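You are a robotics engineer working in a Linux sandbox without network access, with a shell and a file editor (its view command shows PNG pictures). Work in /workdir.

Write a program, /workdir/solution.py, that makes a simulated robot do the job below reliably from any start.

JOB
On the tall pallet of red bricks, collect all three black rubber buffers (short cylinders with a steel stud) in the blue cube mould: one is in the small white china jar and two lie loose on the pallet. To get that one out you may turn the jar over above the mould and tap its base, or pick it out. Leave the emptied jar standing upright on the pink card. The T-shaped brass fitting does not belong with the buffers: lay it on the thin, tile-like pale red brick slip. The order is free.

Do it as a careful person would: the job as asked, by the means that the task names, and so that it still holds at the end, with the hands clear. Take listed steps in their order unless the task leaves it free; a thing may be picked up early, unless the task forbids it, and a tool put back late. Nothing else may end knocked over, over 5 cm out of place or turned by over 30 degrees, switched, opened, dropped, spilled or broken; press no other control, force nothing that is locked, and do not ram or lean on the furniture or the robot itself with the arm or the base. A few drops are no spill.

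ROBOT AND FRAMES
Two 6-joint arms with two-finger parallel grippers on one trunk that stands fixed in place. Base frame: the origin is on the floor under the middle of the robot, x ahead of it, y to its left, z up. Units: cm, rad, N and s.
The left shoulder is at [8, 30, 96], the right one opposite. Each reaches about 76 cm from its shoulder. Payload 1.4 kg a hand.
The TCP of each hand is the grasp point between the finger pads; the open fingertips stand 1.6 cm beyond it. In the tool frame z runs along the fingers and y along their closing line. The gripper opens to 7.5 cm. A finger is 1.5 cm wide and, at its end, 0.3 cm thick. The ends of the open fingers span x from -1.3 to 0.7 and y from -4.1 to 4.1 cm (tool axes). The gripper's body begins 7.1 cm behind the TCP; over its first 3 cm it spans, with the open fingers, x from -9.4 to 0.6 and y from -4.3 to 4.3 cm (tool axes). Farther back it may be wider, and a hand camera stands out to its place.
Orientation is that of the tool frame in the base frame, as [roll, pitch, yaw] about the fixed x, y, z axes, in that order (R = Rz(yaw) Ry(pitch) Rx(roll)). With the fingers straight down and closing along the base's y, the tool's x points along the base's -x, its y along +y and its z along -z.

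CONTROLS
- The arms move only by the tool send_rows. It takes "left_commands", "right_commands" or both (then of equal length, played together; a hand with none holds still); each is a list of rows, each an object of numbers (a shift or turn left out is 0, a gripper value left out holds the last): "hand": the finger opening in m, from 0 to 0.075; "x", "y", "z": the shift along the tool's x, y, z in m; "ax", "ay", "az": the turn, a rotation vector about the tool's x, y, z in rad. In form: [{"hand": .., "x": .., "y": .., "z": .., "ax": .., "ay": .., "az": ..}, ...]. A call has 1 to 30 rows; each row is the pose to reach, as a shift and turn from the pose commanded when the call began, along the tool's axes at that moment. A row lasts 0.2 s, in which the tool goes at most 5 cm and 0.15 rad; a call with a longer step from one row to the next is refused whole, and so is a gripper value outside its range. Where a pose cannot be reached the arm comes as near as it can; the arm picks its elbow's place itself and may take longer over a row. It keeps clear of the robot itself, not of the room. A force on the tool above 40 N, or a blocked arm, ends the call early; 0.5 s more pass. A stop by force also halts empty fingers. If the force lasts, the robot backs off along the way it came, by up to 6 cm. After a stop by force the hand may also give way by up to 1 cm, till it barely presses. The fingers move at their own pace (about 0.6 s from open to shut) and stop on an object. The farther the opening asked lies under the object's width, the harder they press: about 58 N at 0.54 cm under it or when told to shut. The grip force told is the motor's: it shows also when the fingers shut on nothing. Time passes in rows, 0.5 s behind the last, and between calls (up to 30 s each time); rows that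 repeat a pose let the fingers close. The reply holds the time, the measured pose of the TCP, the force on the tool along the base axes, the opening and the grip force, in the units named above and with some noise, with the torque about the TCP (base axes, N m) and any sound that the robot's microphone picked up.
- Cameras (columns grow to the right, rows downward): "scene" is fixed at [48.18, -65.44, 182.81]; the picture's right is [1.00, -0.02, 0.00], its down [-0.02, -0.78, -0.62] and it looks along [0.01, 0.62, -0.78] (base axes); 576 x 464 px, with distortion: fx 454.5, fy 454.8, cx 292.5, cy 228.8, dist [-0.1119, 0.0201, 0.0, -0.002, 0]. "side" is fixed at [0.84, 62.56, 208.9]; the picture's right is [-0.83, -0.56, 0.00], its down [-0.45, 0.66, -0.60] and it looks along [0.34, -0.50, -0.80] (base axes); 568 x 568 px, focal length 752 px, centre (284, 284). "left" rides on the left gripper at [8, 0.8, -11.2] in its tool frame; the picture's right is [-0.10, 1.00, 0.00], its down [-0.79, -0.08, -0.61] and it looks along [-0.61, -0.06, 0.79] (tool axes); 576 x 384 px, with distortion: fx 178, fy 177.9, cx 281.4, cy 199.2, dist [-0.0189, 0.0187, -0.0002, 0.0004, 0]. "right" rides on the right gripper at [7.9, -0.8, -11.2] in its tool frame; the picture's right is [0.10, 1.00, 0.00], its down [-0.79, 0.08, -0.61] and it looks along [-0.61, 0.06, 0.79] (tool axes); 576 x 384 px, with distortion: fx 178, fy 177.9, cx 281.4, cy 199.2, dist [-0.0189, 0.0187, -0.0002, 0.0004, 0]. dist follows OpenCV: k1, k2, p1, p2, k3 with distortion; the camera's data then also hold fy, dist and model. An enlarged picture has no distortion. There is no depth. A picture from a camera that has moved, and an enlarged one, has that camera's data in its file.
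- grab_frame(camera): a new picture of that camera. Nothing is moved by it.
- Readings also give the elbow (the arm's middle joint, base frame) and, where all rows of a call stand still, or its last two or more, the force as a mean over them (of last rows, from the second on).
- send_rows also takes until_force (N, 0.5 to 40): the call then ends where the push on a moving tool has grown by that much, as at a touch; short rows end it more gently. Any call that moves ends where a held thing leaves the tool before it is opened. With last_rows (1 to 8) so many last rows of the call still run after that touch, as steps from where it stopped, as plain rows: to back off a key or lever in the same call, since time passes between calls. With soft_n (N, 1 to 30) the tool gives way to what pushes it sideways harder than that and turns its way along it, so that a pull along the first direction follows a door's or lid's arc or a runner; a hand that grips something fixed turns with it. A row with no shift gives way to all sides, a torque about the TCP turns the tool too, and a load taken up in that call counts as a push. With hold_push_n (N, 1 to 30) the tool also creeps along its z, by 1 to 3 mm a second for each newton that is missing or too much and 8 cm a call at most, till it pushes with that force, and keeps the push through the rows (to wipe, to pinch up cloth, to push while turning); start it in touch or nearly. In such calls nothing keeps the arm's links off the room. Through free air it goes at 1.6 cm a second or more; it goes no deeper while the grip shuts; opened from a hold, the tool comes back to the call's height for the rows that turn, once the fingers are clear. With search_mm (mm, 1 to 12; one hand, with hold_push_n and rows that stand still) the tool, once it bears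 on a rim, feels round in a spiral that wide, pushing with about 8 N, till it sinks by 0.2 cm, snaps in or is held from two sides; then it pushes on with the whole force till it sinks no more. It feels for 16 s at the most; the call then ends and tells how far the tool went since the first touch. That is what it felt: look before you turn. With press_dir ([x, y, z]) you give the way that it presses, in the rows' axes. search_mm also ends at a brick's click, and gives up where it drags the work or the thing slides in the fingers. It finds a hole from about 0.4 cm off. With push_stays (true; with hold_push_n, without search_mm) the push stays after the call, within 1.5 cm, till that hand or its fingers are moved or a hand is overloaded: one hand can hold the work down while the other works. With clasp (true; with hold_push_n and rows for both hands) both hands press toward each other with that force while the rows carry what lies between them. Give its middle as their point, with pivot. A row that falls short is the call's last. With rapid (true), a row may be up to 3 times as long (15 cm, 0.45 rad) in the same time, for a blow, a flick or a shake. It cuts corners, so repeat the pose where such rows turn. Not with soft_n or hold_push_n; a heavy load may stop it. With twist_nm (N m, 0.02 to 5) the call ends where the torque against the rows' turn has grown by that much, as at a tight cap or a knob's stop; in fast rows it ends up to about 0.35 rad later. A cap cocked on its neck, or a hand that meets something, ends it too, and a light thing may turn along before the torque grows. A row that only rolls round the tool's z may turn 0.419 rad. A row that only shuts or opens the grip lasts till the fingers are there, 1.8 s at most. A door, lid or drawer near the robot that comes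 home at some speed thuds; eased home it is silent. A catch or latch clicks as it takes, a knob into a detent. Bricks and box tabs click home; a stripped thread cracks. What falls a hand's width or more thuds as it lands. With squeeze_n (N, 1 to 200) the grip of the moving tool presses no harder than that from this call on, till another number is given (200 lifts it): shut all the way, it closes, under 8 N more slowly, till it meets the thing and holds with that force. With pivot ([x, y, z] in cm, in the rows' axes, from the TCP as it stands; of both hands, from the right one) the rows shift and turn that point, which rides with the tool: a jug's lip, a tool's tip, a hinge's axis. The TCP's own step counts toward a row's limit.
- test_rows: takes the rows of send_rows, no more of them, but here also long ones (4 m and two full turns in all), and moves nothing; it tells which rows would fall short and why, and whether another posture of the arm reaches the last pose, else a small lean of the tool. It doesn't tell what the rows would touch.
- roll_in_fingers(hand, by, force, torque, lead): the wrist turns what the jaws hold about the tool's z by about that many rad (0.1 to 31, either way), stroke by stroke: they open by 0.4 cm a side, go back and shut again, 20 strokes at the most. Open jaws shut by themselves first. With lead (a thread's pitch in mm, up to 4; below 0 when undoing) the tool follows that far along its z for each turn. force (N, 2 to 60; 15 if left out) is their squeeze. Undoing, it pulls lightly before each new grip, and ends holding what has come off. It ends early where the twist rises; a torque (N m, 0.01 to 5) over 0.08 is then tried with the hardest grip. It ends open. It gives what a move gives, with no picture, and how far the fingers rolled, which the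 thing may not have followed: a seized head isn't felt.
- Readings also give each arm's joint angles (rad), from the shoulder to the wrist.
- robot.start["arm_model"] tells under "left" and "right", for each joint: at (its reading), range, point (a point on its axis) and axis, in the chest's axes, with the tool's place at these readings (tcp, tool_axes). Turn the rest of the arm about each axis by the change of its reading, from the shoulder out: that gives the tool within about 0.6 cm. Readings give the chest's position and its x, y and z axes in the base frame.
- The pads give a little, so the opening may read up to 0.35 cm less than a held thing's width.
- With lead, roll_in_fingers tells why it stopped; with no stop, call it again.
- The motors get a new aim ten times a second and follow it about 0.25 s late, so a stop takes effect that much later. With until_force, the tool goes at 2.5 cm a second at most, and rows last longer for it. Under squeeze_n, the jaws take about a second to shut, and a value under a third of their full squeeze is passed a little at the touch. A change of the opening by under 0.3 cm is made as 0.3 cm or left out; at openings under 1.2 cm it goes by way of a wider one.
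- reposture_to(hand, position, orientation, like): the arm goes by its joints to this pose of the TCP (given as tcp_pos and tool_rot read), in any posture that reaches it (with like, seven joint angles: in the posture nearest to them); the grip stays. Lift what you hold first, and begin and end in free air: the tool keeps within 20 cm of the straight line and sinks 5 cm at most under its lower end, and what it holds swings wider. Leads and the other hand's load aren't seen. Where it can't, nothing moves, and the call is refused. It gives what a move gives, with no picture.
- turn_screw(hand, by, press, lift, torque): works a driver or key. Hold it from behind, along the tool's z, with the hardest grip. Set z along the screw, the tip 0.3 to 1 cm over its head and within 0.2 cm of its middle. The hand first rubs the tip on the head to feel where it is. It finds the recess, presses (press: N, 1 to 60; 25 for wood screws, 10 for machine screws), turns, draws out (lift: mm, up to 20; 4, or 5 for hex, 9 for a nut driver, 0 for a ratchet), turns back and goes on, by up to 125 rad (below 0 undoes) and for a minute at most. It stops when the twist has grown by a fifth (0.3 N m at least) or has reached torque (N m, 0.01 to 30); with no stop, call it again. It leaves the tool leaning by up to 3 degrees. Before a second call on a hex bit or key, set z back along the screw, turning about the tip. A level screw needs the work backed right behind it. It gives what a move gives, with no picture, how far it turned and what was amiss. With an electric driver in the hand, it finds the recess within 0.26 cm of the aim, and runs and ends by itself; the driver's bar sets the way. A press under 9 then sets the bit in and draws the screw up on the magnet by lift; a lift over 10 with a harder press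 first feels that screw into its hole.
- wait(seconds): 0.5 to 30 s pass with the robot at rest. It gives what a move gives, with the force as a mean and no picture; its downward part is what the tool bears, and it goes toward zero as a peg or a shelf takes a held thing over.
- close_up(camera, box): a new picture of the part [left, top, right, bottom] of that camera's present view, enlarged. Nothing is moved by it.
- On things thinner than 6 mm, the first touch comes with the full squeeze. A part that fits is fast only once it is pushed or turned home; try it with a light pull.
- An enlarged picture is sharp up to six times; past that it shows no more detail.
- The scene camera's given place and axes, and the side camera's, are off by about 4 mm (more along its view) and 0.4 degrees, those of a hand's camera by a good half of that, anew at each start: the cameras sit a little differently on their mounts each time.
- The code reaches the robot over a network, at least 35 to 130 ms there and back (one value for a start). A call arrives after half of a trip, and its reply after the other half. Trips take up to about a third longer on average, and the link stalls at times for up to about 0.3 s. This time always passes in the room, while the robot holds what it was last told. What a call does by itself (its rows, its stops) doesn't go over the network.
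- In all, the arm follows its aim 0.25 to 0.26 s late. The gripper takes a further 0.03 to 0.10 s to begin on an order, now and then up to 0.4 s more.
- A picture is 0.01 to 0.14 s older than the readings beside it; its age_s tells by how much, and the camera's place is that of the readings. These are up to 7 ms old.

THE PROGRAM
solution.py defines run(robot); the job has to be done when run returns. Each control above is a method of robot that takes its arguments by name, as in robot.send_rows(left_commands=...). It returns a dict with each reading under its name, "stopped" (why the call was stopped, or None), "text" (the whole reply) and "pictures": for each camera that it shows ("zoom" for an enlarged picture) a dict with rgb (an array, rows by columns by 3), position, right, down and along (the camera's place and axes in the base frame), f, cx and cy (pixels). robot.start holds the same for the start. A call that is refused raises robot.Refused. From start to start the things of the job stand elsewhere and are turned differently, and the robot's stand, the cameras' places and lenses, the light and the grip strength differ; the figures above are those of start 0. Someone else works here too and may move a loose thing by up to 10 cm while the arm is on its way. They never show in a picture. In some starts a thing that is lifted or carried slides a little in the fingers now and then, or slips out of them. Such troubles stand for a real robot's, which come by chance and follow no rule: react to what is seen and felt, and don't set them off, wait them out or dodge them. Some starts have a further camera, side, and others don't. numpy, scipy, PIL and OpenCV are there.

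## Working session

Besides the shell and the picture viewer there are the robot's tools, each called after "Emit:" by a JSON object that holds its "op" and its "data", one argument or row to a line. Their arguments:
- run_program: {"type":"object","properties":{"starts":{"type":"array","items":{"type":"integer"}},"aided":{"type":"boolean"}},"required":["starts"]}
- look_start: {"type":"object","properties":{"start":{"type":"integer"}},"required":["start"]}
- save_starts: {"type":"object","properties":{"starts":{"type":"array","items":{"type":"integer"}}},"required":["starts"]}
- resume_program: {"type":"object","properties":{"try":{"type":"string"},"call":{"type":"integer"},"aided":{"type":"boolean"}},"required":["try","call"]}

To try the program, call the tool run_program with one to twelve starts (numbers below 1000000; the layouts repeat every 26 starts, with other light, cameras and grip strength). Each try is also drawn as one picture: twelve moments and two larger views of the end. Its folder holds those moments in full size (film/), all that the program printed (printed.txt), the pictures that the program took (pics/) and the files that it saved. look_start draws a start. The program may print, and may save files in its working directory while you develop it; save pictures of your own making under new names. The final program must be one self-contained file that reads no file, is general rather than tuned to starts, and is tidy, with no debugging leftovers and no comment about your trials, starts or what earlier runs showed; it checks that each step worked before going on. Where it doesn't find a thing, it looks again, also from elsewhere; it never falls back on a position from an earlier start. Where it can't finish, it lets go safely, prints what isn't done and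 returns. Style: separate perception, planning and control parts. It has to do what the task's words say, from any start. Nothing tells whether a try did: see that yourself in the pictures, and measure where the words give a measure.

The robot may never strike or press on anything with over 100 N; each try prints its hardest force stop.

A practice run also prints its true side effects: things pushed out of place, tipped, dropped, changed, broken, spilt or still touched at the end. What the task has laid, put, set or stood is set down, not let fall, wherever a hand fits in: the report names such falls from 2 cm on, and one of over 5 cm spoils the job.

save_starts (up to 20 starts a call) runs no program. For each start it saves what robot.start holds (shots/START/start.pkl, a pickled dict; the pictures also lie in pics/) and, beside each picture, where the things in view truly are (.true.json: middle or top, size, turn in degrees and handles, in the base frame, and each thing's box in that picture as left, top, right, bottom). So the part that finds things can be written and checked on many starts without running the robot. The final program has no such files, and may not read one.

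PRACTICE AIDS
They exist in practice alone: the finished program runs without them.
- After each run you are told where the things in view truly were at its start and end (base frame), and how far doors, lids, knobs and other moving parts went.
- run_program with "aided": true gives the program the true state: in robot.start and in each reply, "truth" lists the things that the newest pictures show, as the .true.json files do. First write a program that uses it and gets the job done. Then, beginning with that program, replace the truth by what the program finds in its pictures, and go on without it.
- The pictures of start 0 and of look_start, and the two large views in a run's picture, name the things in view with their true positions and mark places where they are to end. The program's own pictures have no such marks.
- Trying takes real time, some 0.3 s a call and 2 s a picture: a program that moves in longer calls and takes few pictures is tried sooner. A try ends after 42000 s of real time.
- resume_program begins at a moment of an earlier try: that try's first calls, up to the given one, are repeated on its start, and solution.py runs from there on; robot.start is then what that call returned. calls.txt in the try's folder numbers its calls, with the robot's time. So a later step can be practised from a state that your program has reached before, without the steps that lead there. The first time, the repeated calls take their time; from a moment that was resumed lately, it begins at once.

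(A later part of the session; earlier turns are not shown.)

```bash
cd /workdir && cat src/60_control.py src/70_job.py
```

```text
# =============================================================================
# Control
# =============================================================================

BRISK, GENTLE = (3.5, 0.12), (1.0, 0.04)    # most that a row shifts and turns
ROWS_PER_CALL = 30
PLAY = np.array([0.2, 0.5, 0.45, 0.35, 0.3, 0.3]) * DEG     # by which friction holds each joint back
SAG_LIMIT = 1.3 * DEG
FULL_OPENING = 7.5
FIXED_CAMERA_SPREAD = np.r_[[0.5] * 3, [0.5 * DEG] * 3]


def photograph(robot, camera, gains, masks=(), offset=0.0, focus=None, radius=0.0):
    """A camera's whole view, and an enlarged one of a ball about a point if that is in it."""
    views = [View(robot.grab_frame(camera=camera)['pictures'][camera], gains, masks, offset)]
    if focus is not None:
        (pixel,), (depth,) = views[0].project(focus[None])
        half = max(radius * views[0].focal[0] / max(depth, 5.0), 40)
        low, high = np.maximum(pixel - half, 0), np.minimum(pixel + half, views[0].size)
        if depth > 1 and (high - low).min() > half:
            reply = robot.close_up(camera=camera, box=[int(v) for v in (*low, *high)])
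            views.append(View(reply['pictures']['zoom'], gains, masks, offset))
    return views


def rows_through(poses, pace):
    """Poses along a path, one for each row, that start and end slowly."""
    steps = np.array([difference(b, a) for a, b in zip(poses, poses[1:])])
    lengths = np.maximum(np.linalg.norm(steps[:, :3], axis=1) / pace[0],
                         np.linalg.norm(steps[:, 3:], axis=1) / pace[1])
    marks = np.r_[0, np.cumsum(lengths + 1e-6)]
    shares = np.linspace(0, 1, int(np.ceil(1.3 * marks[-1])) + 1)[1:]
    shares -= 0.3 * np.sin(2 * np.pi * shares) / (2 * np.pi)
    places = np.minimum(np.interp(shares * marks[-1], marks, np.arange(len(marks))), len(steps) - 1e-9)
    return [nudged(poses[int(at)], steps[int(at)] * (at % 1)) for at in places]


def rows_within_limits(start, aims):
    """The aims, with more of them put in where a step is too long for one row."""
    rows = []
    for last, aim in zip([start, *aims], aims):
        step = difference(aim, last)
        count = int(max(np.linalg.norm(step[:3]) / 4.8, np.linalg.norm(step[3:]) / 0.145)) + 1
        rows += [nudged(last, step * (k + 1) / count) for k in range(count)]
    return rows


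class Arm:
    """One arm with its hand and camera. Poses given to it are true ones, as the camera tells them."""

    def __init__(self, robot, side):
        start = robot.start
        self.robot, self.side = robot, side
        self.kinematics = Kinematics(start['arm_model'][side], np.array(start['chest position']))
        self.gains = white_balance(start['pictures'][side]['rgb'])
        self.note(start)
        self.aim = self.reading
        self.lead = np.zeros(6)     # the share of each joint's aim that only overcomes friction
        self.sag_limit = SAG_LIMIT  # of the share that makes up for weight
        self.error = np.zeros(6)    # true less read pose, in axes that turn with the arm's base
        self.camera_offset = np.zeros(3)    # from its given place, in the tool frame
        self.looked_from = None
        self.load = None
        self.way = None             # by which the hand has come down among the things

    def note(self, reply):
        self.reading = pose(reply[f'{self.side}_tcp_pos'],
                            Rotation.from_euler('xyz', reply[f'{self.side}_tool_rot']).as_matrix())
        self.opening = reply[f'{self.side}_gripper_width']

    def corrected(self, tools, sign):
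        swing = about(2, self.kinematics.bearing(tools[..., :3, 3]))
        R = swing @ turn(sign * self.error[3:]) @ np.swapaxes(swing, -1, -2)
        return pose(tools[..., :3, 3] + sign * swing @ self.error[:3], R @ tools[..., :3, :3])

    def as_read(self, tools):
        return self.corrected(tools, -1)

    @property
    def tool(self):
        return self.corrected(self.reading, 1)

    def station(self, bearing, reach, height, tilt):
        """A tool pose that looks outward along a bearing from the arm's base; the tilt is in degrees."""
        return pose(self.kinematics.base * [1, 1, 0] + about(2, bearing) @ [reach, 0, height],
                    tool_axes(bearing, tilt * DEG))

    def send(self, aims, opening=None, **options):
        """Play rows; False if the call was cut short."""
        rows = []
        for aim in aims:
            step = inverse(self.aim) @ aim
            rows.append(dict(zip(('x', 'y', 'z', 'ax', 'ay', 'az'),
                                 map(float, np.r_[step[:3, 3] / 100, turn_of(step[:3, :3])]))))
            if opening is not None:
                rows[-1]['hand'] = opening / 100
        reply = self.robot.send_rows(**{f'{self.side}_commands': rows}, **options)
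        self.note(reply)
        played = not reply['stopped'] and ('out of reach' not in reply['text'] or aims[-1] is self.aim)
        self.aim = aims[-1]
        if not played:      # then the arm is commanded to where it is
            self.aim, self.lead = self.reading, np.zeros(6)
        return played

    def follow(self, tools, pace=GENTLE, opening=None):
        """Move through poses, aiming beyond them by what the joints lose to friction and weight."""
        goals = np.array(rows_through([self.reading, *self.as_read(np.array(tools))], pace))
        now, aimed = self.kinematics.joints(np.array([self.reading, self.aim]))[0]
        angles = self.kinematics.joints(goals)[0]
        sag, leads = np.clip(aimed - now - self.lead, -self.sag_limit, self.sag_limit), []
        self.sag_limit = np.maximum(np.abs(sag), SAG_LIMIT)
        for step in np.diff(angles, axis=0, prepend=now[None]):
            self.lead = np.clip(self.lead + 4 * step, -PLAY, PLAY)
            leads.append(self.lead + sag)
        aims = rows_within_limits(self.aim, self.kinematics.nearest(angles + leads))
        return all(self.send(aims[i:i + ROWS_PER_CALL], opening) for i in range(0, len(aims), ROWS_PER_CALL))

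    def pause(self):
        self.note(self.robot.wait(seconds=1.0))

    def set_fingers(self, opening, **options):
        self.send([self.aim] * 2, opening, **options)

    def hand_pieces(self):
        return [apply(self.reading, block) for block in hand_blocks(self.opening)]

    def pieces(self):
        """Convex pieces of the arm and the hand, which hide things from the fixed cameras."""
        joints = self.kinematics.place(self.kinematics.joints(self.reading)[0])[1]
        ball = LINK_RADIUS * lathe([(0.7, -1.1), (1.3, 0), (0.7, 1.1)], 8)
        return self.hand_pieces() + [np.r_[a + ball, b + ball] for a, b in zip(joints, joints[1:])]

    def calibrate_camera(self):
        """Measure where the camera sits on the hand; the fingers have to be open."""
        view = photograph(self.robot, self.side, self.gains, focus=self.reading[:3, 3], radius=5.5)[-1]
        self.camera_offset = mounting_error(view, self.reading, self.opening)
        say('camera offset', self.side, self.camera_offset)

    def sight(self, focus=None):
        """Pictures from the hand, and how far off the hand's pose may be in them."""
        point = None if focus is None else apply(self.reading @ inverse(self.tool), focus.middle[None])[0]
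        radius = focus and focus.shape.radius + 2.5
        offset = self.reading[:3, :3] @ self.camera_offset
        views = photograph(self.robot, self.side, self.gains, self.hand_pieces(), offset, point, radius)
        spread = np.r_[[1.0] * 3, [3.5 * DEG] * 3]
        if self.looked_from is not None:
            moved = difference(self.reading, self.looked_from)
            spread *= min(0.6, 0.2 + 0.015 * np.linalg.norm(moved[:3]) + 0.2 * np.linalg.norm(moved[3:]))
        return Sight(views, self.reading, difference(self.tool, self.reading)), spread

    def adopt(self, sight):
        """Take over the pose error that was found in a sight."""
        swing = about(2, self.kinematics.bearing(self.reading[:3, 3]))
        self.error = (sight.error.reshape(2, 3) @ swing).ravel()
        self.looked_from = self.reading


# =============================================================================
# The job
# =============================================================================

NEAR, LAST_LOOK = 3.0, 2.0      # heights of the looks close above a grip and a release
MAX_STEPS, MAX_TRIES, MAX_SEARCHES = 40, 6, 12
# Places of a hand for a survey: turn off the line to the mould, reach, height, tilt in degrees.
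VIEWPOINTS = [(0.0, 36, 116, 38), (0.45, 34, 120, 42), (-0.4, 34, 120, 42)]


class Setback(Exception):
    """A step did not turn out as planned."""


def require(condition, complaint):
    if not condition:
        raise Setback(complaint)


def close_to(tool, other, shift, angle):
    change = difference(tool, other)
    return np.linalg.norm(change[:3]) < shift and np.linalg.norm(change[3:]) < angle


@dataclass
class Load:
    """A thing between the fingers."""
    thing: Thing
    grip: Grip
    held: np.ndarray        # its pose in the tool frame
    origin: Way             # by which it was taken

    @property
    def points(self):
        return apply(self.held, self.thing.shape.skin)


class Job:
    def __init__(self, robot):
        self.robot = robot
        self.arms = [Arm(robot, side) for side in ('left', 'right')]
        self.world = World()

    def planner(self, arm):
        return Planner(arm.kinematics, arm.as_read, self.world)

    # ---- getting about ------------------------------------------------------

    def follow(self, arm, tools, pace=GENTLE, opening=None):
        """Move through poses and check that the load has come along."""
        played = arm.follow(tools, pace, opening)
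        if arm.load and not played:
            arm.pause()
        if arm.load and not arm.load.grip.is_on(arm.opening):
            load, arm.load = arm.load, None
            self.world.note_fall(load.thing, (arm.tool @ load.held)[:3, 3])
            say('LOST', load.thing.shape.name, arm.tool[:3, 3], arm.opening)
            raise Setback('it slipped out of the fingers')
        require(played or close_to(arm.tool, tools[-1], 2.5, 0.2), 'the arm was stopped on its way')

    def settle(self, arm, tool):
        """Urge the arm on where friction or its load keeps it short of a pose in free air."""
        for attempt in range(3):
            if not close_to(arm.tool, tool, 1.0, 0.1):
                if attempt and arm.tool[2, 3] < tool[2, 3]:
                    arm.sag_limit += SAG_LIMIT
                self.follow(arm, [tool])
        require(close_to(arm.tool, tool, 2.5, 0.2), 'the arm did not get there')

    def sweep(self, arm, path, pace=BRISK, opening=None):
        """Along a path through free air, and back again if something holds the arm."""
        passed = np.r_[[arm.tool], path]
        self.follow(arm, path, pace, opening)
        if not close_to(arm.tool, path[-1], 4.0, 0.3):
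            reached = np.linalg.norm((passed - arm.tool)[:, :3, 3], axis=1).argmin()
            self.follow(arm, passed[reached::-1], pace)
            self.settle(arm, passed[0])
            raise Setback('something is in the way')
        self.settle(arm, path[-1])

    def descend(self, arm, way, start, end):
        """Down a way, which counts as blocked if the hand stays further off than friction explains."""
        arm.way = way
        self.follow(arm, way.between(start, end))
        require(close_to(arm.tool, way.at(end), 2.8, 0.12), 'something is in the way')

    def rise(self, arm, height):
        """Up again by the way that the hand came down."""
        if arm.way:
            tools = arm.way.up_from(arm.tool, height)
            self.follow(arm, tools)
            self.settle(arm, tools[-1])
            arm.way = None

    def travel(self, arm, tool, opening=None):
        """Go to a pose on a path that is clear of the things; before it gets tight, see where the hand truly is."""
        roomy, tight = self.planner(arm).plan_path(arm.tool, tool, opening or arm.opening, arm.load and arm.load.points)
        self.sweep(arm, roomy, BRISK, opening)
        if len(tight):
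            self.look(arm)
            self.sweep(arm, np.r_[roomy[-1:], tight], GENTLE)

    def unfold(self, arm):
        """Raise the hand straight up, clear of the pallet's edge."""
        x, y, z = arm.reading[:3, 3] - arm.kinematics.base * [1, 1, 0]
        bearing, reach = np.arctan2(y, x), np.hypot(x, y)
        self.sweep(arm, [arm.station(bearing, reach, max(z, 100), 12), arm.station(bearing, min(reach, 28), 116, 42)])

    def park(self, arm):
        rest = arm.station(np.sign(arm.kinematics.base[1]) * 10 * DEG, 26, 116, 42)
        if not close_to(arm.tool, rest, 6.0, 0.5):
            self.travel(arm, rest)

    def give_way_to(self, arm):
        for other in self.arms:
            if other is not arm:
                self.park(other)

    # ---- looking ------------------------------------------------------------

    def look(self, arm, focus=None):
        """Bring the world, the hand's true pose and that of its load up to date."""
        sight, spread = arm.sight(focus)
        if arm.load:
            shown = held_pose(sight, arm.load.thing.shape, arm.load.held)
            say('held', None if shown is None else difference(shown, arm.load.held) / [1, 1, 1, DEG, DEG, DEG], arm.opening)
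            arm.load.held = arm.load.held if shown is None else shown
            sight.views = [view.behind(apply(arm.reading, arm.load.points)) for view in sight.views]
        self.world.observe(sight, spread, focus)
        arm.adopt(sight)
        for thing in self.world.things:
            thing.sure |= thing.seen > MIN_SEEN and thing.support > MIN_SUPPORT
        trace('look', self, arm, sight, focus)
        return sight

    def look_for(self, arm, thing):
        """Look at a thing, and again from further back if it does not show well; whether it shows."""
        self.look(arm, thing)
        if not self.world.shows(thing) or thing.support < MIN_SUPPORT:
            back = -4.5 * about(2, heading_of(arm.tool))[:, 0]
            self.travel(arm, shifted(arm.tool, back + UP * 1.5))
            self.look(arm, thing)
        return self.world.shows(thing)

    def overview(self, camera, anywhere=False):
        """Look at the whole pallet through a fixed camera."""
        gains = white_balance(self.robot.start['pictures'][camera]['rgb'])
        views = photograph(self.robot, camera, gains, [piece for arm in self.arms for piece in arm.pieces()])
        sight = Sight(views, views[0].camera)
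        self.world.observe(sight, FIXED_CAMERA_SPREAD)
        self.take_in(sight, anywhere)
        trace('overview', self, None, sight, None)

    def survey(self, arm, viewpoint, anywhere):
        """Look at the pallet from a hand."""
        swerve, reach, height, tilt = viewpoint
        self.give_way_to(arm)
        bearing = 0.6 * arm.kinematics.bearing(self.world.centre) + swerve * np.sign(arm.kinematics.base[1])
        self.travel(arm, arm.station(bearing, reach, height, tilt), FULL_OPENING)
        sight = self.look(arm)
        self.world.prune(sight, self.world.things)
        self.take_in(sight, anywhere)
        trace('survey', self, arm, sight, None)

    def take_in(self, sight, anywhere):
        self.world.discover(sight)
        self.world.map_stack(sight)
        self.world.discover(sight, anywhere)

    def take_stock(self, anywhere):
        """Look from the usual places, and from further ones while something is lacking."""
        self.give_way_to(None)
        self.overview('scene', anywhere)
        for viewpoint in VIEWPOINTS:
            for arm in self.arms:
                self.survey(arm, viewpoint, anywhere)
            if self.world.lacking() and viewpoint is VIEWPOINTS[0] and 'side' in self.robot.start['pictures']:
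                self.give_way_to(None)
                self.overview('side', anywhere)
            self.world.presume(JAR)
            if not self.missing():
                break
            self.world.fallen.update(self.missing())
        self.world.presume(MOULD)
        say('lacking', [s.name for s in self.world.lacking()])

    # ---- handling -----------------------------------------------------------

    def choose(self, thing):
        """The arm, grip and grasp with which a thing is moved most easily."""
        def plans(options):
            return sorted(((arm, grip, *self.planner(arm).plan_transfer(thing, grip, near))
                           for arm, grip, near, *_ in options), key=lambda plan: plan[3])

        arm, grip, choice, cost = plans(plans(itertools.product(self.arms, GRIPS[thing.shape], [None]))[:3])[0]
        say('choose', _name(thing.shape), thing.place, arm.side, GRIPS[thing.shape].index(grip), 'cost %.1f' % cost, choice[:3] / DEG)
        require(bearable(cost, thing), f'no hand gets at the {thing.shape.name}')
        return arm, grip, choice

    def pick(self, arm, thing, grip, choice):
        """Take the thing and lift it, looking again and again on the way down."""
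        planner, form = self.planner(arm), thing.shape

        def way():
            return planner.grasps(thing, grip, choice[None, :3]).select(0)

        def confirm(planned):
            self.look(arm, thing)
            hidden = arm.way and thing.seen < MIN_SEEN      # low down, a small thing may stand in the line of sight
            if not (self.world.shows(thing) or hidden):
                self.world.forget(thing)
                raise Setback('it is not where it was')
            require(thing.shape is form and close_to(way().key, planned.key, 2.0, 0.25), 'it has been moved')

        first = way()
        self.travel(arm, first.at(HOVER), grip.opening)
        confirm(first)
        choice, cost = planner.plan_transfer(thing, grip, choice)
        say('refined %.1f %.1f' % (cost, planner.grasp_costs(thing, grip, choice[None, :3])[0]), choice[:3] / DEG)
        require(bearable(cost, thing), 'there is no room for the hand')
        for start, end in ((HOVER, NEAR), (NEAR, 0)):
            self.descend(arm, way(), start, end)
            confirm(arm.way)
        say('at grip, off', arm.tool[:3, 3] - way().key[:3, 3])
        for within in (0.35, 0.5):
            if not close_to(arm.tool, way().key, within, 0.1):
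                self.follow(arm, [way().key])
                say('corrected, off', arm.tool[:3, 3] - way().key[:3, 3])
        require(close_to(arm.tool, way().key, 1.0, 0.15), 'the fingers did not get to it')
        arm.set_fingers(0.0, squeeze_n=grip.squeeze)
        say('gripped', arm.opening)
        if not grip.is_on(arm.opening):
            arm.set_fingers(grip.opening)
            if thing.tries > 1:
                self.world.forget(thing)
            raise Setback('the fingers missed it')
        origin = way()
        held = inverse(arm.tool) @ thing.pose
        held[1, 3] = (inverse(origin.key) @ thing.pose)[1, 3]
        arm.load = Load(thing, grip, held, origin)
        self.world.things.remove(thing)
        self.rise(arm, SITES[thing.kind].raised)

    def place(self, arm):
        """Bring the load to its site and set it down there."""
        planner, load = self.planner(arm), arm.load
        thing, site = load.thing, SITES[load.thing.kind]
        target = self.world.one(site.shape)

        def way():
            return planner.releases(thing.shape, load.held, load.grip, choice[None]).select(0)

        def plan(near):
            found, cost = planner.plan_release(thing, load.held, load.grip, near)
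            say('release cost %.1f' % cost, found / [1, 1, DEG, DEG, DEG, 1, 1, DEG])
            require(cost < 2.2 * CLASH, 'there is no room to set it down')
            return found

        choice = plan(None)
        for _ in range(4):
            above = way().at(site.lowered)
            self.travel(arm, above)
            require(self.look_for(arm, target), 'its site does not show')
            choice = plan(choice)
            if close_to(above, way().at(site.lowered), 2.0, 0.2):
                break
        else:
            raise Setback('its site does not stay put')
        self.descend(arm, way(), site.lowered, LAST_LOOK)
        self.look(arm, target)
        require(close_to(way().key, arm.way.key, 2.0, 0.3), 'its site has been moved')
        arm.way = way()
        self.follow(arm, way().between(LAST_LOOK, -0.15))
        say('at release, off', arm.tool[:3, 3] - way().key[:3, 3], arm.opening)
        require(np.linalg.norm((arm.tool - way().key)[:2, 3]) < 2.0 or site.shape is MOULD, 'it is off its site')
        for allowed in (0.3, 0.6):
            left = arm.tool[2, 3] - way().key[2, 3]
            on_another = site.shape is MOULD and left > 0.9
            if left > allowed and not on_another:
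                self.follow(arm, [way().at(-0.15)])
                say('corrected, off', arm.tool[:3, 3] - way().key[:3, 3])
        if thing.shape.usual is TEE:
            thing.shape, load.held = TEE, load.held @ thing.shape.rest
        self.let_go(arm, target.place[2] + site.floor, max(site.lowered, 7.0))

    def put_back(self, arm):
        """Set the load down again where it was taken."""
        load = arm.load
        height = SITES[load.thing.kind].raised
        self.travel(arm, load.origin.at(height))
        self.look(arm)
        arm.way = load.origin
        self.follow(arm, load.origin.between(height, 0))
        self.let_go(arm, load.thing.place[2], HOVER)

    def let_go(self, arm, level, height):
        """Open the fingers, draw them up clear and see where the thing has come to rest."""
        load, arm.load = arm.load, None
        at, thing = arm.tool @ load.held, load.thing
        middle = at[:3, 3] + at[:3, 2] * thing.shape.height / 2
        thing.pose, thing.spread = flat_pose(*middle[:2], level, yaw_of(at)), 0.6
        self.world.things.append(thing)
        self.world.dropped.discard(thing.kind)
        arm.set_fingers(load.grip.opening)
        if arm.opening < load.grip.opening - 0.3:       # they bear on something that must not come along
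            arm.set_fingers(max(arm.opening - 0.35, 0.0))
        self.rise(arm, height)
        self.world.prune(self.look(arm, thing), [thing])

    def attempt(self, step, *arguments):
        """Whether a step went through."""
        try:
            step(*arguments)
            return True
        except Setback as setback:
            print(f'{step.__name__}: {setback}')
            say('SETBACK', step.__name__, setback)
            return False

    def transfer(self, thing):
        """Move a thing to its site. Whatever goes wrong, the hand ends empty and above the things."""
        arm, grip, choice = self.choose(thing)
        self.give_way_to(arm)
        self.attempt(self.pick, arm, thing, grip, choice)
        for step in (self.place, self.place, self.place, self.put_back, self.put_back):
            if arm.load:
                site = SITES[thing.kind]
                self.attempt(self.rise, arm, max(site.raised, site.lowered))
            if arm.load:
                self.attempt(step, arm)
        if arm.load:
            self.let_go(arm, thing.place[2], HOVER)
        self.rise(arm, HOVER + 3)
        require(thing in self.world.things and self.is_done(thing), f'the {thing.shape.name} is not in its place')

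    # ---- the whole ----------------------------------------------------------

    def is_done(self, thing):
        """Whether a thing is on its site. The jar and the tee do not count if they have fallen there."""
        site = SITES[thing.kind]
        target = self.world.one(site.shape)
        return (target is not None and site.bears(target, thing) and not self.world.contents(thing)
                and thing.kind not in self.world.dropped - {BUFFER})

    def missing(self):
        return [shape for shape in self.world.lacking() if shape is not THICK_BRICK]

    def undone(self):
        return [t for t in self.world.things if t.kind in SITES and not self.is_done(t)]

    def next_thing(self):
        """First the buffer in the jar, then the jar, then the loose things from the front; hard ones last."""
        ready = [t for t in self.undone() if t.tries < MAX_TRIES and not self.world.contents(t)
                 and self.world.one(SITES[t.kind].shape)]
        return min(ready, default=None, key=lambda t: (
            t.tries // 2, self.world.vessel_of(t) is None, t.kind is not JAR, t.kind is TEE, t.place[0]))

    def work(self):
        """Move one thing after another.

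        Take stock at the start, when something goes missing, after every second failure, and at the end.
        """
        searches, checked, in_doubt, given_up = 0, False, True, []
        for _ in range(MAX_STEPS):
            thing = self.next_thing()
            if searches < MAX_SEARCHES and (in_doubt or self.missing() != given_up or not (thing or checked)):
                self.attempt(self.take_stock, searches > 0)
                searches, checked, in_doubt, given_up = searches + 1, True, False, self.missing()
            elif thing:
                checked = False
                if not self.attempt(self.transfer, thing):
                    thing.tries += 1
                    in_doubt = thing.tries % 2 == 0
            else:
                break

    def run(self):
        try:
            self.overview('scene')
            for arm in self.arms:
                self.unfold(arm)
                arm.calibrate_camera()
            self.work()
            self.give_way_to(None)
        except (Setback, self.robot.Refused) as trouble:
            print(f'Stopped: {trouble}')
        left = [f'{shape.name} not found' for shape in self.missing()]
        left += [f'{thing.shape.name} not in its place' for thing in self.undone()]
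        print('Not done: ' + ', '.join(left) if left else 'Done.')


def run(robot):
    Job(robot).run()
```

```bash
cd /workdir && cat src/50_planning.py; cat dev/q16.py; cat dev/ed.py
```

```text
# =============================================================================
# Planning
# =============================================================================

CLASH = 10.0                # cost of a pose that all but touches something or is at the end of the reach
RULED_OUT = 1000.0
HOVER = 9.0                 # how far the empty hand stays above a grip or a release when it travels


@dataclass
class Way:
    """A key pose of the tool and the way up from it. The fields may hold many ways.

    For each cm that it rises, the pivot moves aside by drift, and the tool tilts
    outward about it, along the bearing, by rate.
    """
    key: np.ndarray
    pivot: np.ndarray
    bearing: np.ndarray
    drift: np.ndarray
    rate: np.ndarray

    def through(self, heights):
        heights = np.asarray(heights, float)
        swing = about(2, self.bearing)[..., None, :, :]
        tilt = swing @ about(1, -self.rate[..., None] * heights) @ np.swapaxes(swing, -1, -2)
        rise = (UP + self.drift)[..., None, :] * heights[:, None]
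        pivot, key = self.pivot[..., None, :], self.key[..., None, :, :]
        return pose(pivot + rise + rotate(tilt, key[..., :3, 3] - pivot), tilt @ key[..., :3, :3])

    def at(self, height):
        return self.through([height])[0]

    def between(self, start, end):
        return self.through(np.linspace(start, end, int(abs(end - start)) + 2))

    def up_from(self, tool, height):
        """Poses that lead up to a height alongside this way, from a pose that is near it."""
        tools = self.between(min(tool[2, 3] - self.key[2, 3], height), height)
        return shifted(tools[1:], tool[:3, 3] - tools[0, :3, 3])

    def select(self, index):
        return Way(*(values[index, ...] for values in vars(self).values()))


@dataclass(eq=False)
class Grip:
    """A way of taking a thing: the fingertips come down to a point of it and close there."""
    point: tuple            # in the thing's frame
    width: float
    opening: float
    squeeze: float
    heading: float = None   # of the tool in the thing's frame; None if the thing is round
    cost: float = 0.0
    rise: float = 0.0       # of the point for each rad of tilt beyond 30 degrees
    give: float = 0.5       # how much nearer than the width the fingers may come

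    def is_on(self, opening):
        """Whether shut fingers that stand this far apart have the thing between them."""
        return max(0.15, self.width - self.give) < opening < self.width + 0.7


def _across(point, width, quarters, give=0.5, cost=0.0):
    """Grips from the given quarter turns: with ample room beside the fingers, or with little."""
    return [Grip(point, width, min(width + room, 7.0), 60, k * np.pi / 2, cost + tightness, give=give)
            for room, tightness in ((2.4, 0.0), (1.3, 1.2)) for k in quarters]


def _socket_grips():
    """Grips on one end of the tee, for where there is no room on both sides of it."""
    return [grip for k in range(3) for grip in
            _across(about(2, k * np.pi / 2) @ [2.1, 0, 0.3], 2 * TEE_RADIUS, [k + 2], cost=5.0)]


GRIPS = {
    BUFFER: [Grip((0, 0, BUFFER_BODY + 0.2), 2 * STUD_RADIUS, 2.4, 60),
             Grip((0, 0, BUFFER_BODY + 0.45), 2 * STUD_RADIUS, 1.7, 60, cost=2.0)],
    JAR: [Grip((0, side * (JAR_MOUTH + JAR_RIM) / 2, JAR_HEIGHT - 2.4), JAR_RIM - JAR_MOUTH, 3.0, 35, rise=1.7)
          for side in (-1, 1)],
    TEE: _across((0, 0.2, 0.3), TEE_LENGTH, (1, 3)) + _across((0, 0.65, 0.3), TEE_WIDTH, (0, 2)) + _socket_grips(),
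    LYING_BUFFER: (_across((-0.9, 0, 0.6), 2 * BUFFER_RADIUS, (0, 2), give=1.2)
                   + _across((0, 0, 0.6), BUFFER_HEIGHT, (1, 3), give=2.6)),
    TEE_ON_BRANCH: _across((0, 0, 1.2), TEE_LENGTH, (1, 3)) + _across((0, 0, 0.6), 2 * TEE_RADIUS, (0, 2), 0.7),
    TEE_ON_END: _across((0, 0.65, 1.2), TEE_WIDTH, (0, 2)) + _across((0, 0.2, 1.2), 2 * TEE_RADIUS, (1, 3), 0.7),
}


@dataclass
class Site:
    """Where a kind of thing is set down, in the frame of the thing that receives it."""
    shape: Shape
    floor: float
    half: tuple             # how far off the site's middle it may be aimed
    bounds: tuple           # how far off it may come to rest
    lean: float             # how far it may lean when it is let go
    lift: float             # how high above the floor it may be let go
    raised: float           # how high it is lifted from where it stood
    lowered: float          # from how high it comes down to the site
    mouth: float = np.inf   # how high above the floor it has to pass through the site's middle

    def bears(self, target, thing):
        """Whether a thing rests within the site; the tee has to lie flat."""
        off = apply(inverse(target.pose), thing.place[None])[0] - UP * self.floor
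        return (np.abs(off) < [*self.bounds, 1.0]).all() and thing.shape.usual is not TEE


SITES = {
    BUFFER: Site(MOULD, MOULD_FLOOR, (2.8, 2.8), (5.0, 5.0), 50 * DEG, 6.0, HOVER, 12.0, MOULD_HEIGHT - MOULD_FLOOR),
    JAR: Site(CARD, CARD_HEIGHT, (2.0, 0.3), (4.2, 2.0), 10 * DEG, 0.0, 3.0, 3.0),
    TEE: Site(SLIP, SLIP_HEIGHT, (5.8, 2.2), (9.0, 4.6), 55 * DEG, 1.0, HOVER, 5.0),
}


def bearable(cost, thing):
    """Whether a plan will do; after failed tries also one in which the hand grazes something."""
    return cost < 2 * CLASH * min(1 + thing.tries, 3)


def heading_of(axes):
    return np.arctan2(-axes[..., 0, 1], axes[..., 1, 1])


class Planner:
    """Finds poses and paths for one arm in the world.

    as_read turns true tool poses into those that the arm has to be told.
    """

    GRASP_BOX = np.array([[-60, 60], [0, 80], [0, 2.6]]) * DEG

    def __init__(self, kinematics, as_read, world):
        self.kinematics, self.as_read, self.world = kinematics, as_read, world

    def crowding(self, tools, opening, load=None, skip=None, room=0.0, landing=False):
        """For each run of tool poses (n x k), the cost of passing close to the solids.

        load holds the points of what is carried, in the tool frame. room is
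        wanted on top of the usual gaps, for each of the k poses. In a landing,
        fingers and load may touch the flat surfaces.
        """
        fingers = finger_points(opening)
        links = self.kinematics.place(self.kinematics.joints(tools)[0])[1]
        elbow, wrist = links[..., 1:2, :], links[..., 2:3, :]
        groups = [(apply(tools, HAND_BALLS[:, :3]), HAND_BALLS[:, 3], 1.8),
                  (wrist + np.array([[0], [0.25], [0.5]]) * (elbow - wrist), LINK_RADIUS, 2.5),
                  (apply(tools, fingers), 0.0, 1.1 - 0.1 * fingers[:, 2])]
        if load is not None:
            groups.append((apply(tools, load[..., None, :, :]), 0.0, 0.8))
        cost, room = np.zeros(len(tools)), np.reshape(room, (-1, 1))
        for solid in self.world.solids:
            flat, worst = solid.shape in FLAT, np.zeros(len(tools))
            for points, radii, wanted in groups[:2] if flat and landing else groups:
                bounds = points.reshape(-1, 3)
                nearest = np.clip(solid.middle, bounds.min(0), bounds.max(0))
                if solid is not skip and np.linalg.norm(nearest - solid.middle) < solid.shape.radius + 10:
                    gaps = (solid.distance(points.astype(np.float32)) - radii) / (wanted + room / (1 + flat))
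                    worst = np.maximum(worst, 1 - gaps.min((-1, -2)))
            cost += CLASH * (worst ** 3 + (worst > 1))
        if load is not None and self.world.stack:    # keep the load over the pallet
            middles = apply(inverse(self.world.stack.pose), groups[-1][0].mean(-2))
            cost += 0.2 * np.maximum(-middles[..., 0].min(-1) - (BOARD_WIDTH - 5), 0) ** 2
        return cost

    def way_cost(self, way, height, cost, opening, load, skip, flare=0.0):
        """The given costs of many ways, plus those of reach and crowding; flare is room wanted higher up."""
        shares = np.array([0, 0.12, 0.3, 0.5, 0.7, 1])
        tools = way.through(height * shares)
        cost = cost + CLASH * self.kinematics.strain(self.as_read(tools)).max(-1) ** 3 + 8 * way.rate
        chosen = np.argsort(cost)[:240]
        chosen = chosen[cost[chosen] < 3 * CLASH]
        cost += RULED_OUT
        if len(chosen):
            room = flare * ramp(shares, 0.1, 0.6)
            cost[chosen] += self.crowding(tools[chosen], opening, load[chosen], skip, room, landing=True) - RULED_OUT
        return cost

    def grasps(self, thing, grip, choices):
        """Ways to grip a thing; each choice is a heading off the bearing, a tilt and the way's rate."""
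        swerve, tilt, rate = choices.T
        bearing = np.full(len(choices), self.kinematics.bearing(thing.place))
        yaw = bearing + swerve if grip.heading is None else np.full(len(choices), yaw_of(thing.pose))
        heading = yaw + (grip.heading or 0.0)
        tips = (FINGER_SECTIONS[0, 0] * np.cos(tilt) + FINGER_EDGE * np.sin(tilt)
                + grip.rise * np.maximum(tilt - 30 * DEG, 0))
        centre = (thing.place + rotate(about(2, yaw), grip.point)
                  - PAD_AHEAD * about(2, heading)[..., 0] + UP * tips[:, None])
        retreat = 1.0 if thing.place[2] > BRICK_TOP - 1 else 0.0    # up there the arm cannot reach straight above it
        return Way(pose(centre, tool_axes(heading, tilt)), thing.middle + 0 * centre, bearing,
                   -retreat * about(2, bearing)[..., 0], rate)

    def grasp_costs(self, thing, grip, choices):
        way = self.grasps(thing, grip, choices)
        load = apply(inverse(way.key) @ thing.pose, thing.shape.skin)
        cost = grip.cost + 0.8 * choices[:, 0] ** 2 + (0.3 + grip.rise) * choices[:, 1]
        return self.way_cost(way, HOVER, cost, grip.opening, load, thing)

    def releases(self, shape, held, grip, choices):
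        """Ways to set down a thing that has the pose held in the tool frame.

        Each choice is its place on the site, the heading off the bearing, its
        two leans, its height over the floor, and the way's retreat and rate.
        """
        x, y, swerve, pitch, sideways, lift, retreat, rate = choices.T
        site = SITES[shape.kind]
        target = self.world.one(site.shape)
        spot = apply(target.pose, np.c_[x, y, 0 * x + site.floor])
        bearing = self.kinematics.bearing(spot)
        level = np.swapaxes(held[..., :3, :3], -1, -2)
        axes = (about(2, bearing + swerve) @ about(1, -pitch) @ about(0, sideways)
                @ about(2, -heading_of(level)) @ level)
        turned, fingers = pose(np.zeros(3), axes), finger_points(grip.opening)
        middle = apply(turned @ held, UP[None] * shape.height / 2)[:, 0]
        lowest = np.minimum(apply(turned @ held, shape.skin)[..., 2].min(-1),
                            apply(turned, fingers[fingers[:, 2] > 0])[..., 2].min(-1) - 0.15)
        key = pose(spot - np.c_[middle[:, :2], lowest - lift], axes)
        drift = ((target.place - spot) * [1, 1, 0] / (site.mouth - lift[:, None])
                 - retreat[:, None] * about(2, bearing)[..., 0])
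        return Way(key, key[:, :3, 3] + middle, bearing, drift, rate)

    def release_costs(self, thing, held, grip, choices):
        shape, site = thing.shape, SITES[thing.kind]
        target = self.world.one(site.shape)
        way = self.releases(shape, held, grip, choices)
        fall = np.maximum(way.pivot[:, 2] - (target.place[2] + site.floor + shape.height / 2), 0)
        leaning = np.arccos(np.clip((way.key @ held)[:, 2, 2], -1, 1))
        cost = 0.6 * choices[:, 2] ** 2 + fall * np.minimum(0.7 + 0.25 * fall, 1.3)
        if shape.usual is TEE:      # taken on end, it has to lean so far that it settles flat
            cost += 3 * CLASH * ramp(leaning, 65 * DEG, 30 * DEG) ** 3
        else:
            cost += 2.3 * (leaning / site.lean) ** 2
        if site.shape is not MOULD:
            cost += 1.5 * ((choices[:, :2] / np.maximum(site.half, 1.5)) ** 2).sum(1)
        elif len(self.world.contents(target)) < 2:      # keep the near side free for those to come
            off = way.pivot[:, :2] - target.place[:2]
            ahead = off @ about(2, self.kinematics.bearing(target.place))[:2, 0]
            cost += 0.5 * (8 - ahead - np.linalg.norm(off, axis=1))
        load = apply(held, shape.skin) + np.zeros((len(choices), 1, 1))
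        return self.way_cost(way, max(site.lowered, 6.0), cost, grip.opening, load, thing, flare=1.2)

    @staticmethod
    def release_box(site):
        reach = np.array([*site.half, 60 * DEG, site.lean, site.lean])
        return np.r_[np.c_[-reach, reach], [[0, site.lift], [-0.1, 0.7 if site.lift else 0.1], [0, 2.6 * DEG]]]

    def plan_transfer(self, thing, grip, near=None):
        """The best choice of a grasp together with its release, and the cost of both."""
        def cost(choices):
            total = self.grasp_costs(thing, grip, choices[:, :3])
            ok = total < RULED_OUT
            if ok.any():
                held = inverse(self.grasps(thing, grip, choices[ok, :3]).key) @ thing.pose
                total[ok] += self.release_costs(thing, held, grip, choices[ok, 3:])
            return np.where(ok, total, RULED_OUT + total)

        return search(cost, *np.r_[self.GRASP_BOX, self.release_box(SITES[thing.kind])].T,
                      rounds=16 if near is None else 28, near=near)

    def plan_release(self, thing, held, grip, near=None):
        return search(lambda choices: self.release_costs(thing, held, grip, choices),
                      *self.release_box(SITES[thing.kind]).T, count=160, rounds=28 if near is None else 14, near=near)

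    def plan_path(self, start, end, opening, load=None):
        """Tool poses from start to end, arched as far as needed to pass clear of the solids.

        They come in two runs: the second is the end of a long path that lies close to something.
        """
        first, last = (self.kinematics.joints(T)[0] for T in (start, end))
        stages = np.sin(np.linspace(0, np.pi / 2, 29)[1:-1]) ** 2

        def poses(arches, shares):
            angles = first + shares[:, None] * (last - first) + np.zeros((len(arches), 1, 1))
            angles[..., 1:4] += arches[:, None] * np.sin(np.pi * shares)[:, None] ** 0.6
            angles[..., 2] = np.maximum(angles[..., 2], min(first[2], last[2], self.kinematics.crook + 0.4))
            return self.kinematics.nearest(angles)

        def cost(arches):
            tools = poses(arches, stages[2:-2:2])
            return self.crowding(tools, opening, load, room=2.5) + 4 * (arches ** 2).sum(1)

        arch = np.zeros((1, 3))
        if cost(arch)[0] > 0.3:
            arch = search(cost, [-0.7, -0.5, -0.6], [0, 0.8, 0.2], count=40, rounds=6, near=arch[0])[0][None]
        path = np.r_[poses(arch, stages)[0], [end]]
        roomy = np.flatnonzero((self.crowding(path[:, None], opening, load, room=2.5) < 0.25)
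                               & (np.linalg.norm((path - start)[:, :3, 3], axis=1) > 8))
        return np.split(path, [roomy[-1] + 1 if len(roomy) else len(path)])


exec(open('/workdir/dev/lib.py').read())
ims=[]
for name,n,sh,w,held,pics,g,pieces,off,reading in pickle.load(open('/workdir/dev/helds.pkl','rb')):
    if sh!=sys.argv[1]: continue
    shape=SHAPES[sh]; sight=Sight([View(p,g,pieces,off) for p in pics],reading)
    tool=inverse(sight.views[0].camera)@sight.mount; s=Sight(sight.views,sight.mount,difference(tool,sight.mount))
    a=Thing(shape,tool@held); fit_outlines(s,[a],[np.r_[.15,.15,0,0,0,0]],reaches=(.35,.35))
    b=Thing(shape,tool@held); fit_outlines(s,[b],[np.r_[.6,.6,.6*(shape is JAR),[8*DEG]*3]],reaches=COARSE_TO_FINE[1:])
    ch=difference(inverse(tool)@b.pose,held)/[1,1,1,DEG,DEG,DEG]
    big=np.linalg.norm(ch[3:])>9 or np.linalg.norm(ch[:3])>.5
    if big or len(sys.argv)>2: print(name,n,'w %.1f'%w,'old %.2f new %.2f seen %.1f'%(a.support,b.support,b.seen),ch)
    if big:
        v=s.views[-1]; im=draw(s,v,[a],3,(0,255,0),cv2.resize(v.rgb,None,fx=3,fy=3)); im=draw(s,v,[b],3,(255,0,0),im)
        c=(v.project(a.middle[None],s.camera(v))[0][0]*3).astype(int); im=np.pad(im,((400,400),(400,400),(0,0))); c=np.clip(c,-100,None)+400
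        im=cv2.resize(im[c[1]-170:c[1]+170,c[0]-230:c[0]+230],(345,255)); cv2.putText(im,name[-3:]+' #%d'%n,(3,15),0,.5,(255,255,0)); ims.append(im)
ims=ims[:20]; ims+=[0*ims[0]]*(-len(ims)%5)
cv2.imwrite('/workdir/v/a.png',np.vstack([np.hstack(ims[i:i+5]) for i in range(0,len(ims),5)])[...,::-1])
def sub(path,*pairs):
    s=open(path).read()
    for a,b in pairs:
        assert a in s,(path,a)
        s=s.replace(a,b)
    open(path,'w').write(s)
def cut(path,a,b,new):
    s=open(path).read(); i=s.index(a); j=s.index(b,i) if b else len(s)
    open(path,'w').write(s[:i]+new+s[j:])
def rep(name,a,b): sub('/workdir/src/'+name,(a,b))
```

```bash
cd /workdir && sed -n '/^def fit_outlines/,$p' src/30_perception.py; cat mk.sh mkfinal.sh
```

```text
def fit_outlines(sight, things, spreads, camera_spread=np.zeros(6), reaches=COARSE_TO_FINE,
                 obstacles=()):
    """Move the things and the camera till the things' outlines lie on edges of the pictures.

    Each spread holds six standard deviations about the present pose, 0 for fixed.
    Updates the things and the sight's error.
    """
    scale = np.concatenate([camera_spread] + list(spreads)).reshape(-1, 6)
    free = np.argwhere(scale > 0)
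    state = np.zeros_like(scale)
    first_error, first_poses = sight.error.copy(), [thing.pose for thing in things]

    def pixels_of(view, k, points, at):
        camera = sight.camera(view, first_error + at[0] * scale[0])
        return view.project(apply(nudged(first_poses[k], at[k + 1] * scale[k + 1]), points), camera)

    for reach in reaches:
        slopes, gaps, widths, weights = [], [], [], []
        found, seen, total = np.zeros((3, len(things)))
        for view, (k, thing) in itertools.product(sight.views, enumerate(things)):
            camera = sight.camera(view)
            samples = outline_samples(camera, thing)
            if not samples:
                continue
            points, normals = (np.concatenate([s[i] for s in samples]) for i in (0, 1))
            cues = np.array([part.cue for rim, _, part in samples for _ in rim])
            worth = np.array([part.weight for rim, _, part in samples for _ in rim])
            pixels, depth = pixels_of(view, k, points, state)
            shown = view.shows(pixels, depth)
            if shown.any():
                others = [o for o in obstacles if o is not thing]
                shown &= unobstructed(apply(thing.pose, points), camera[:3, 3], others)
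            total[k] = max(worth.sum(), 0.6 * OUTLINE_SAMPLES)
            if shown.sum() < 4:
                continue
            points, normals, cues, worth, pixels = (a[shown] for a in (points, normals, cues, worth, pixels))
            px_per_cm = view.focal[0] / depth[shown]
            window = np.maximum(2.5, min(reach, 0.6 * thing.shape.radius) * px_per_cm)
            offset, strength = np.zeros((2, len(points)))
            for cue in set(cues):
                m = cues == cue
                offset[m], strength[m] = find_edges(view, cue, pixels[m], normals[m], window[m])
            good = (strength > MIN_CONTRAST) & view.shows(pixels + normals * offset[:, None], depth[shown])
            noise = np.hypot(0.5, 0.04 * px_per_cm)
            if worth.sum() >= 0.8 * seen[k]:
                seen[k], found[k] = worth.sum(), worth[good & (np.abs(offset) < np.hypot(1.2, 0.17 * px_per_cm))].sum()
            slope = np.zeros((len(points), len(free)))
            for column, (row, axis) in enumerate(free):
                if row in (0, k + 1):
                    at = state.copy()
                    at[row, axis] += 1e-3
                    slope[:, column] = ((pixels_of(view, k, points, at)[0] - pixels) * normals).sum(1) * 1e3
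            slopes.append((slope / noise[:, None])[good])
            gaps.append((offset / noise)[good])
            widths.append(np.maximum(1.5, 0.25 * window / noise)[good])
            weights.append(0.3 * ramp(strength, 0, 2.5 * MIN_CONTRAST)[good])
        if slopes and len(free):
            slope, gap, width, weight = map(np.concatenate, (slopes, gaps, widths, weights))
            now, step = state[tuple(free.T)], np.zeros(len(free))
            for widen in (2, 1, 1, 1):
                w = weight / (1 + ((gap - slope @ step) / (widen * width)) ** 2) ** 2 * (1.5 / width)
                step = np.linalg.solve(slope.T @ (slope * w[:, None]) + np.eye(len(free)),
                                       slope.T @ (w * gap) - now)
            state[tuple(free.T)] = now + step
        sight.error = first_error + state[0] * scale[0]
        for k, thing in enumerate(things):
            thing.pose = nudged(first_poses[k], state[k + 1] * scale[k + 1])
            thing.seen, thing.support = seen[k] / max(total[k], 1), found[k] / max(seen[k], 1)


#!/bin/bash
cd /workdir; cat src/*.py dev/debug.py > solution.py; python -m pyflakes solution.py 2>/dev/null | head
#!/bin/bash
cd /workdir; cat src/*.py | grep -v "^ *\(say\|trace\)(" > solution.py; python -m pyflakes solution.py 2>/dev/null | head; python -c "import ast;ast.parse(open('solution.py').read())"; awk 'length>120{print "long",NR}' solution.py; wc -l solution.py
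```

```bash
cd /workdir && python dev/q16.py tee all | awk '{print $1,$2,$4,$6,$8,$10,$11,$12,$13,$14,$15,$16,$17}' | sort -k4 -n | head -24; python dev/q16.py buffer all 2>&1 | sort -k6 -n | head -20; python -c "
import pickle,collections
print(collections.Counter(x[2] for x in pickle.load(open('/workdir/dev/helds.pkl','rb'))))"
```

```text
021_start139 35 4.6 0.32 0.45 0.5 [-0.13 -0.17 -0.12 0.23 0.11 0.92] 
026_start153 36 4.6 0.33 0.45 0.7 [-0.09 -0.3 -0.09 -1.53 8.04 2.56] 
021_start143 43 4.6 0.34 0.46 0.5 [-0.16 -0.19 -0.13 0.29 -0.37 0.43] 
026_start149 35 4.6 0.39 0.56 0.6 [-0.1 -0.21 -0.09 3.42 4.32 -2.71] 
026_start153 38 4.6 0.41 0.44 0.6 [-0.01 -0.04 -0.01 0.2 4.92 -6.08] 
021_start143 42 4.6 0.48 0.60 0.6 [-0.05 -0.31 -0.06 -2.87 8.05 1.2 ]
026_start155 37 4.6 0.51 0.64 0.6 [-0.09 -0.22 -0.09 -0.8 8.19 2.86] 
027_start150 38 1.9 0.51 0.43 0.6 [ 0.14 -0.09 0.1 5.66 3.31 -3.96]
027_start150 40 1.9 0.51 0.58 0.6 [ 0.35 -0.14 0.26 9.77 13.1 -13.72]
027_start154 34 3.3 0.52 0.71 0.7 [-0.05 -0.09 -0.04 -1.09 3.39 6.5 ]
026_start153 35 4.6 0.53 0.61 0.5 [-0.12 -0.19 -0.11 0.18 16. 0.82] 
026_start153 37 4.6 0.55 0.60 0.5 [-0.09 0.22 -0.05 0.71 15.7 0.49] 
027_start150 37 1.9 0.55 0.59 0.5 [ 0.26 0.09 0.21 6.71 12.03 -13.21]
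026_start133 35 4.6 0.56 0.58 0.6 [-0.06 -0.02 -0.05 1.51 2.49 -4.59] 
021_start146 35 4.6 0.57 0.52 0.6 [ 0.02 0.24 -0. -3.56 6.04 3.26]
021_start135 37 4.6 0.60 0.78 0.6 [ 0.01 -0.44 -0.03 9.35 0.34 4.37]
026_start151 37 3.3 0.60 0.71 0.7 [-0.09 -0.15 -0.08 -1.41 3.04 5.69] 
026_start155 36 4.6 0.61 0.66 0.6 [-0.07 -0.16 -0.06 6.74 5.58 0.94] 
021_start140 35 4.6 0.62 0.75 0.5 [-0.16 -0.21 -0.14 -3.42 5.62 -0.37] 
027_start154 36 3.3 0.62 0.75 0.7 [-0.07 -0.07 -0.06 -1.67 3.61 4.48] 
021_start139 34 4.6 0.63 0.71 0.6 [-0.06 0.21 -0.03 2.12 7.1 0.05] 
026_start150 34 4.6 0.63 0.60 0.6 [-0.01 0.06 -0.01 0.59 1.93 -3.32] 
026_start152 35 3.3 0.63 0.64 0.7 [-0.1 -0.1 -0.09 -0.89 2.99 4.57] 
026_start154 33 3.3 0.63 0.81 0.8 [-0.05 0.04 -0.03 -2.61 1.89 1.69] 
                          ~~~^^^
    ims=ims[:20]; ims+=[0*ims[0]]*(-len(ims)%5)
  File "/workdir/dev/q16.py", line 16, in <module>
IndexError: list index out of range
Traceback (most recent call last):
Counter({'tee': 65, 'jar': 62})
```

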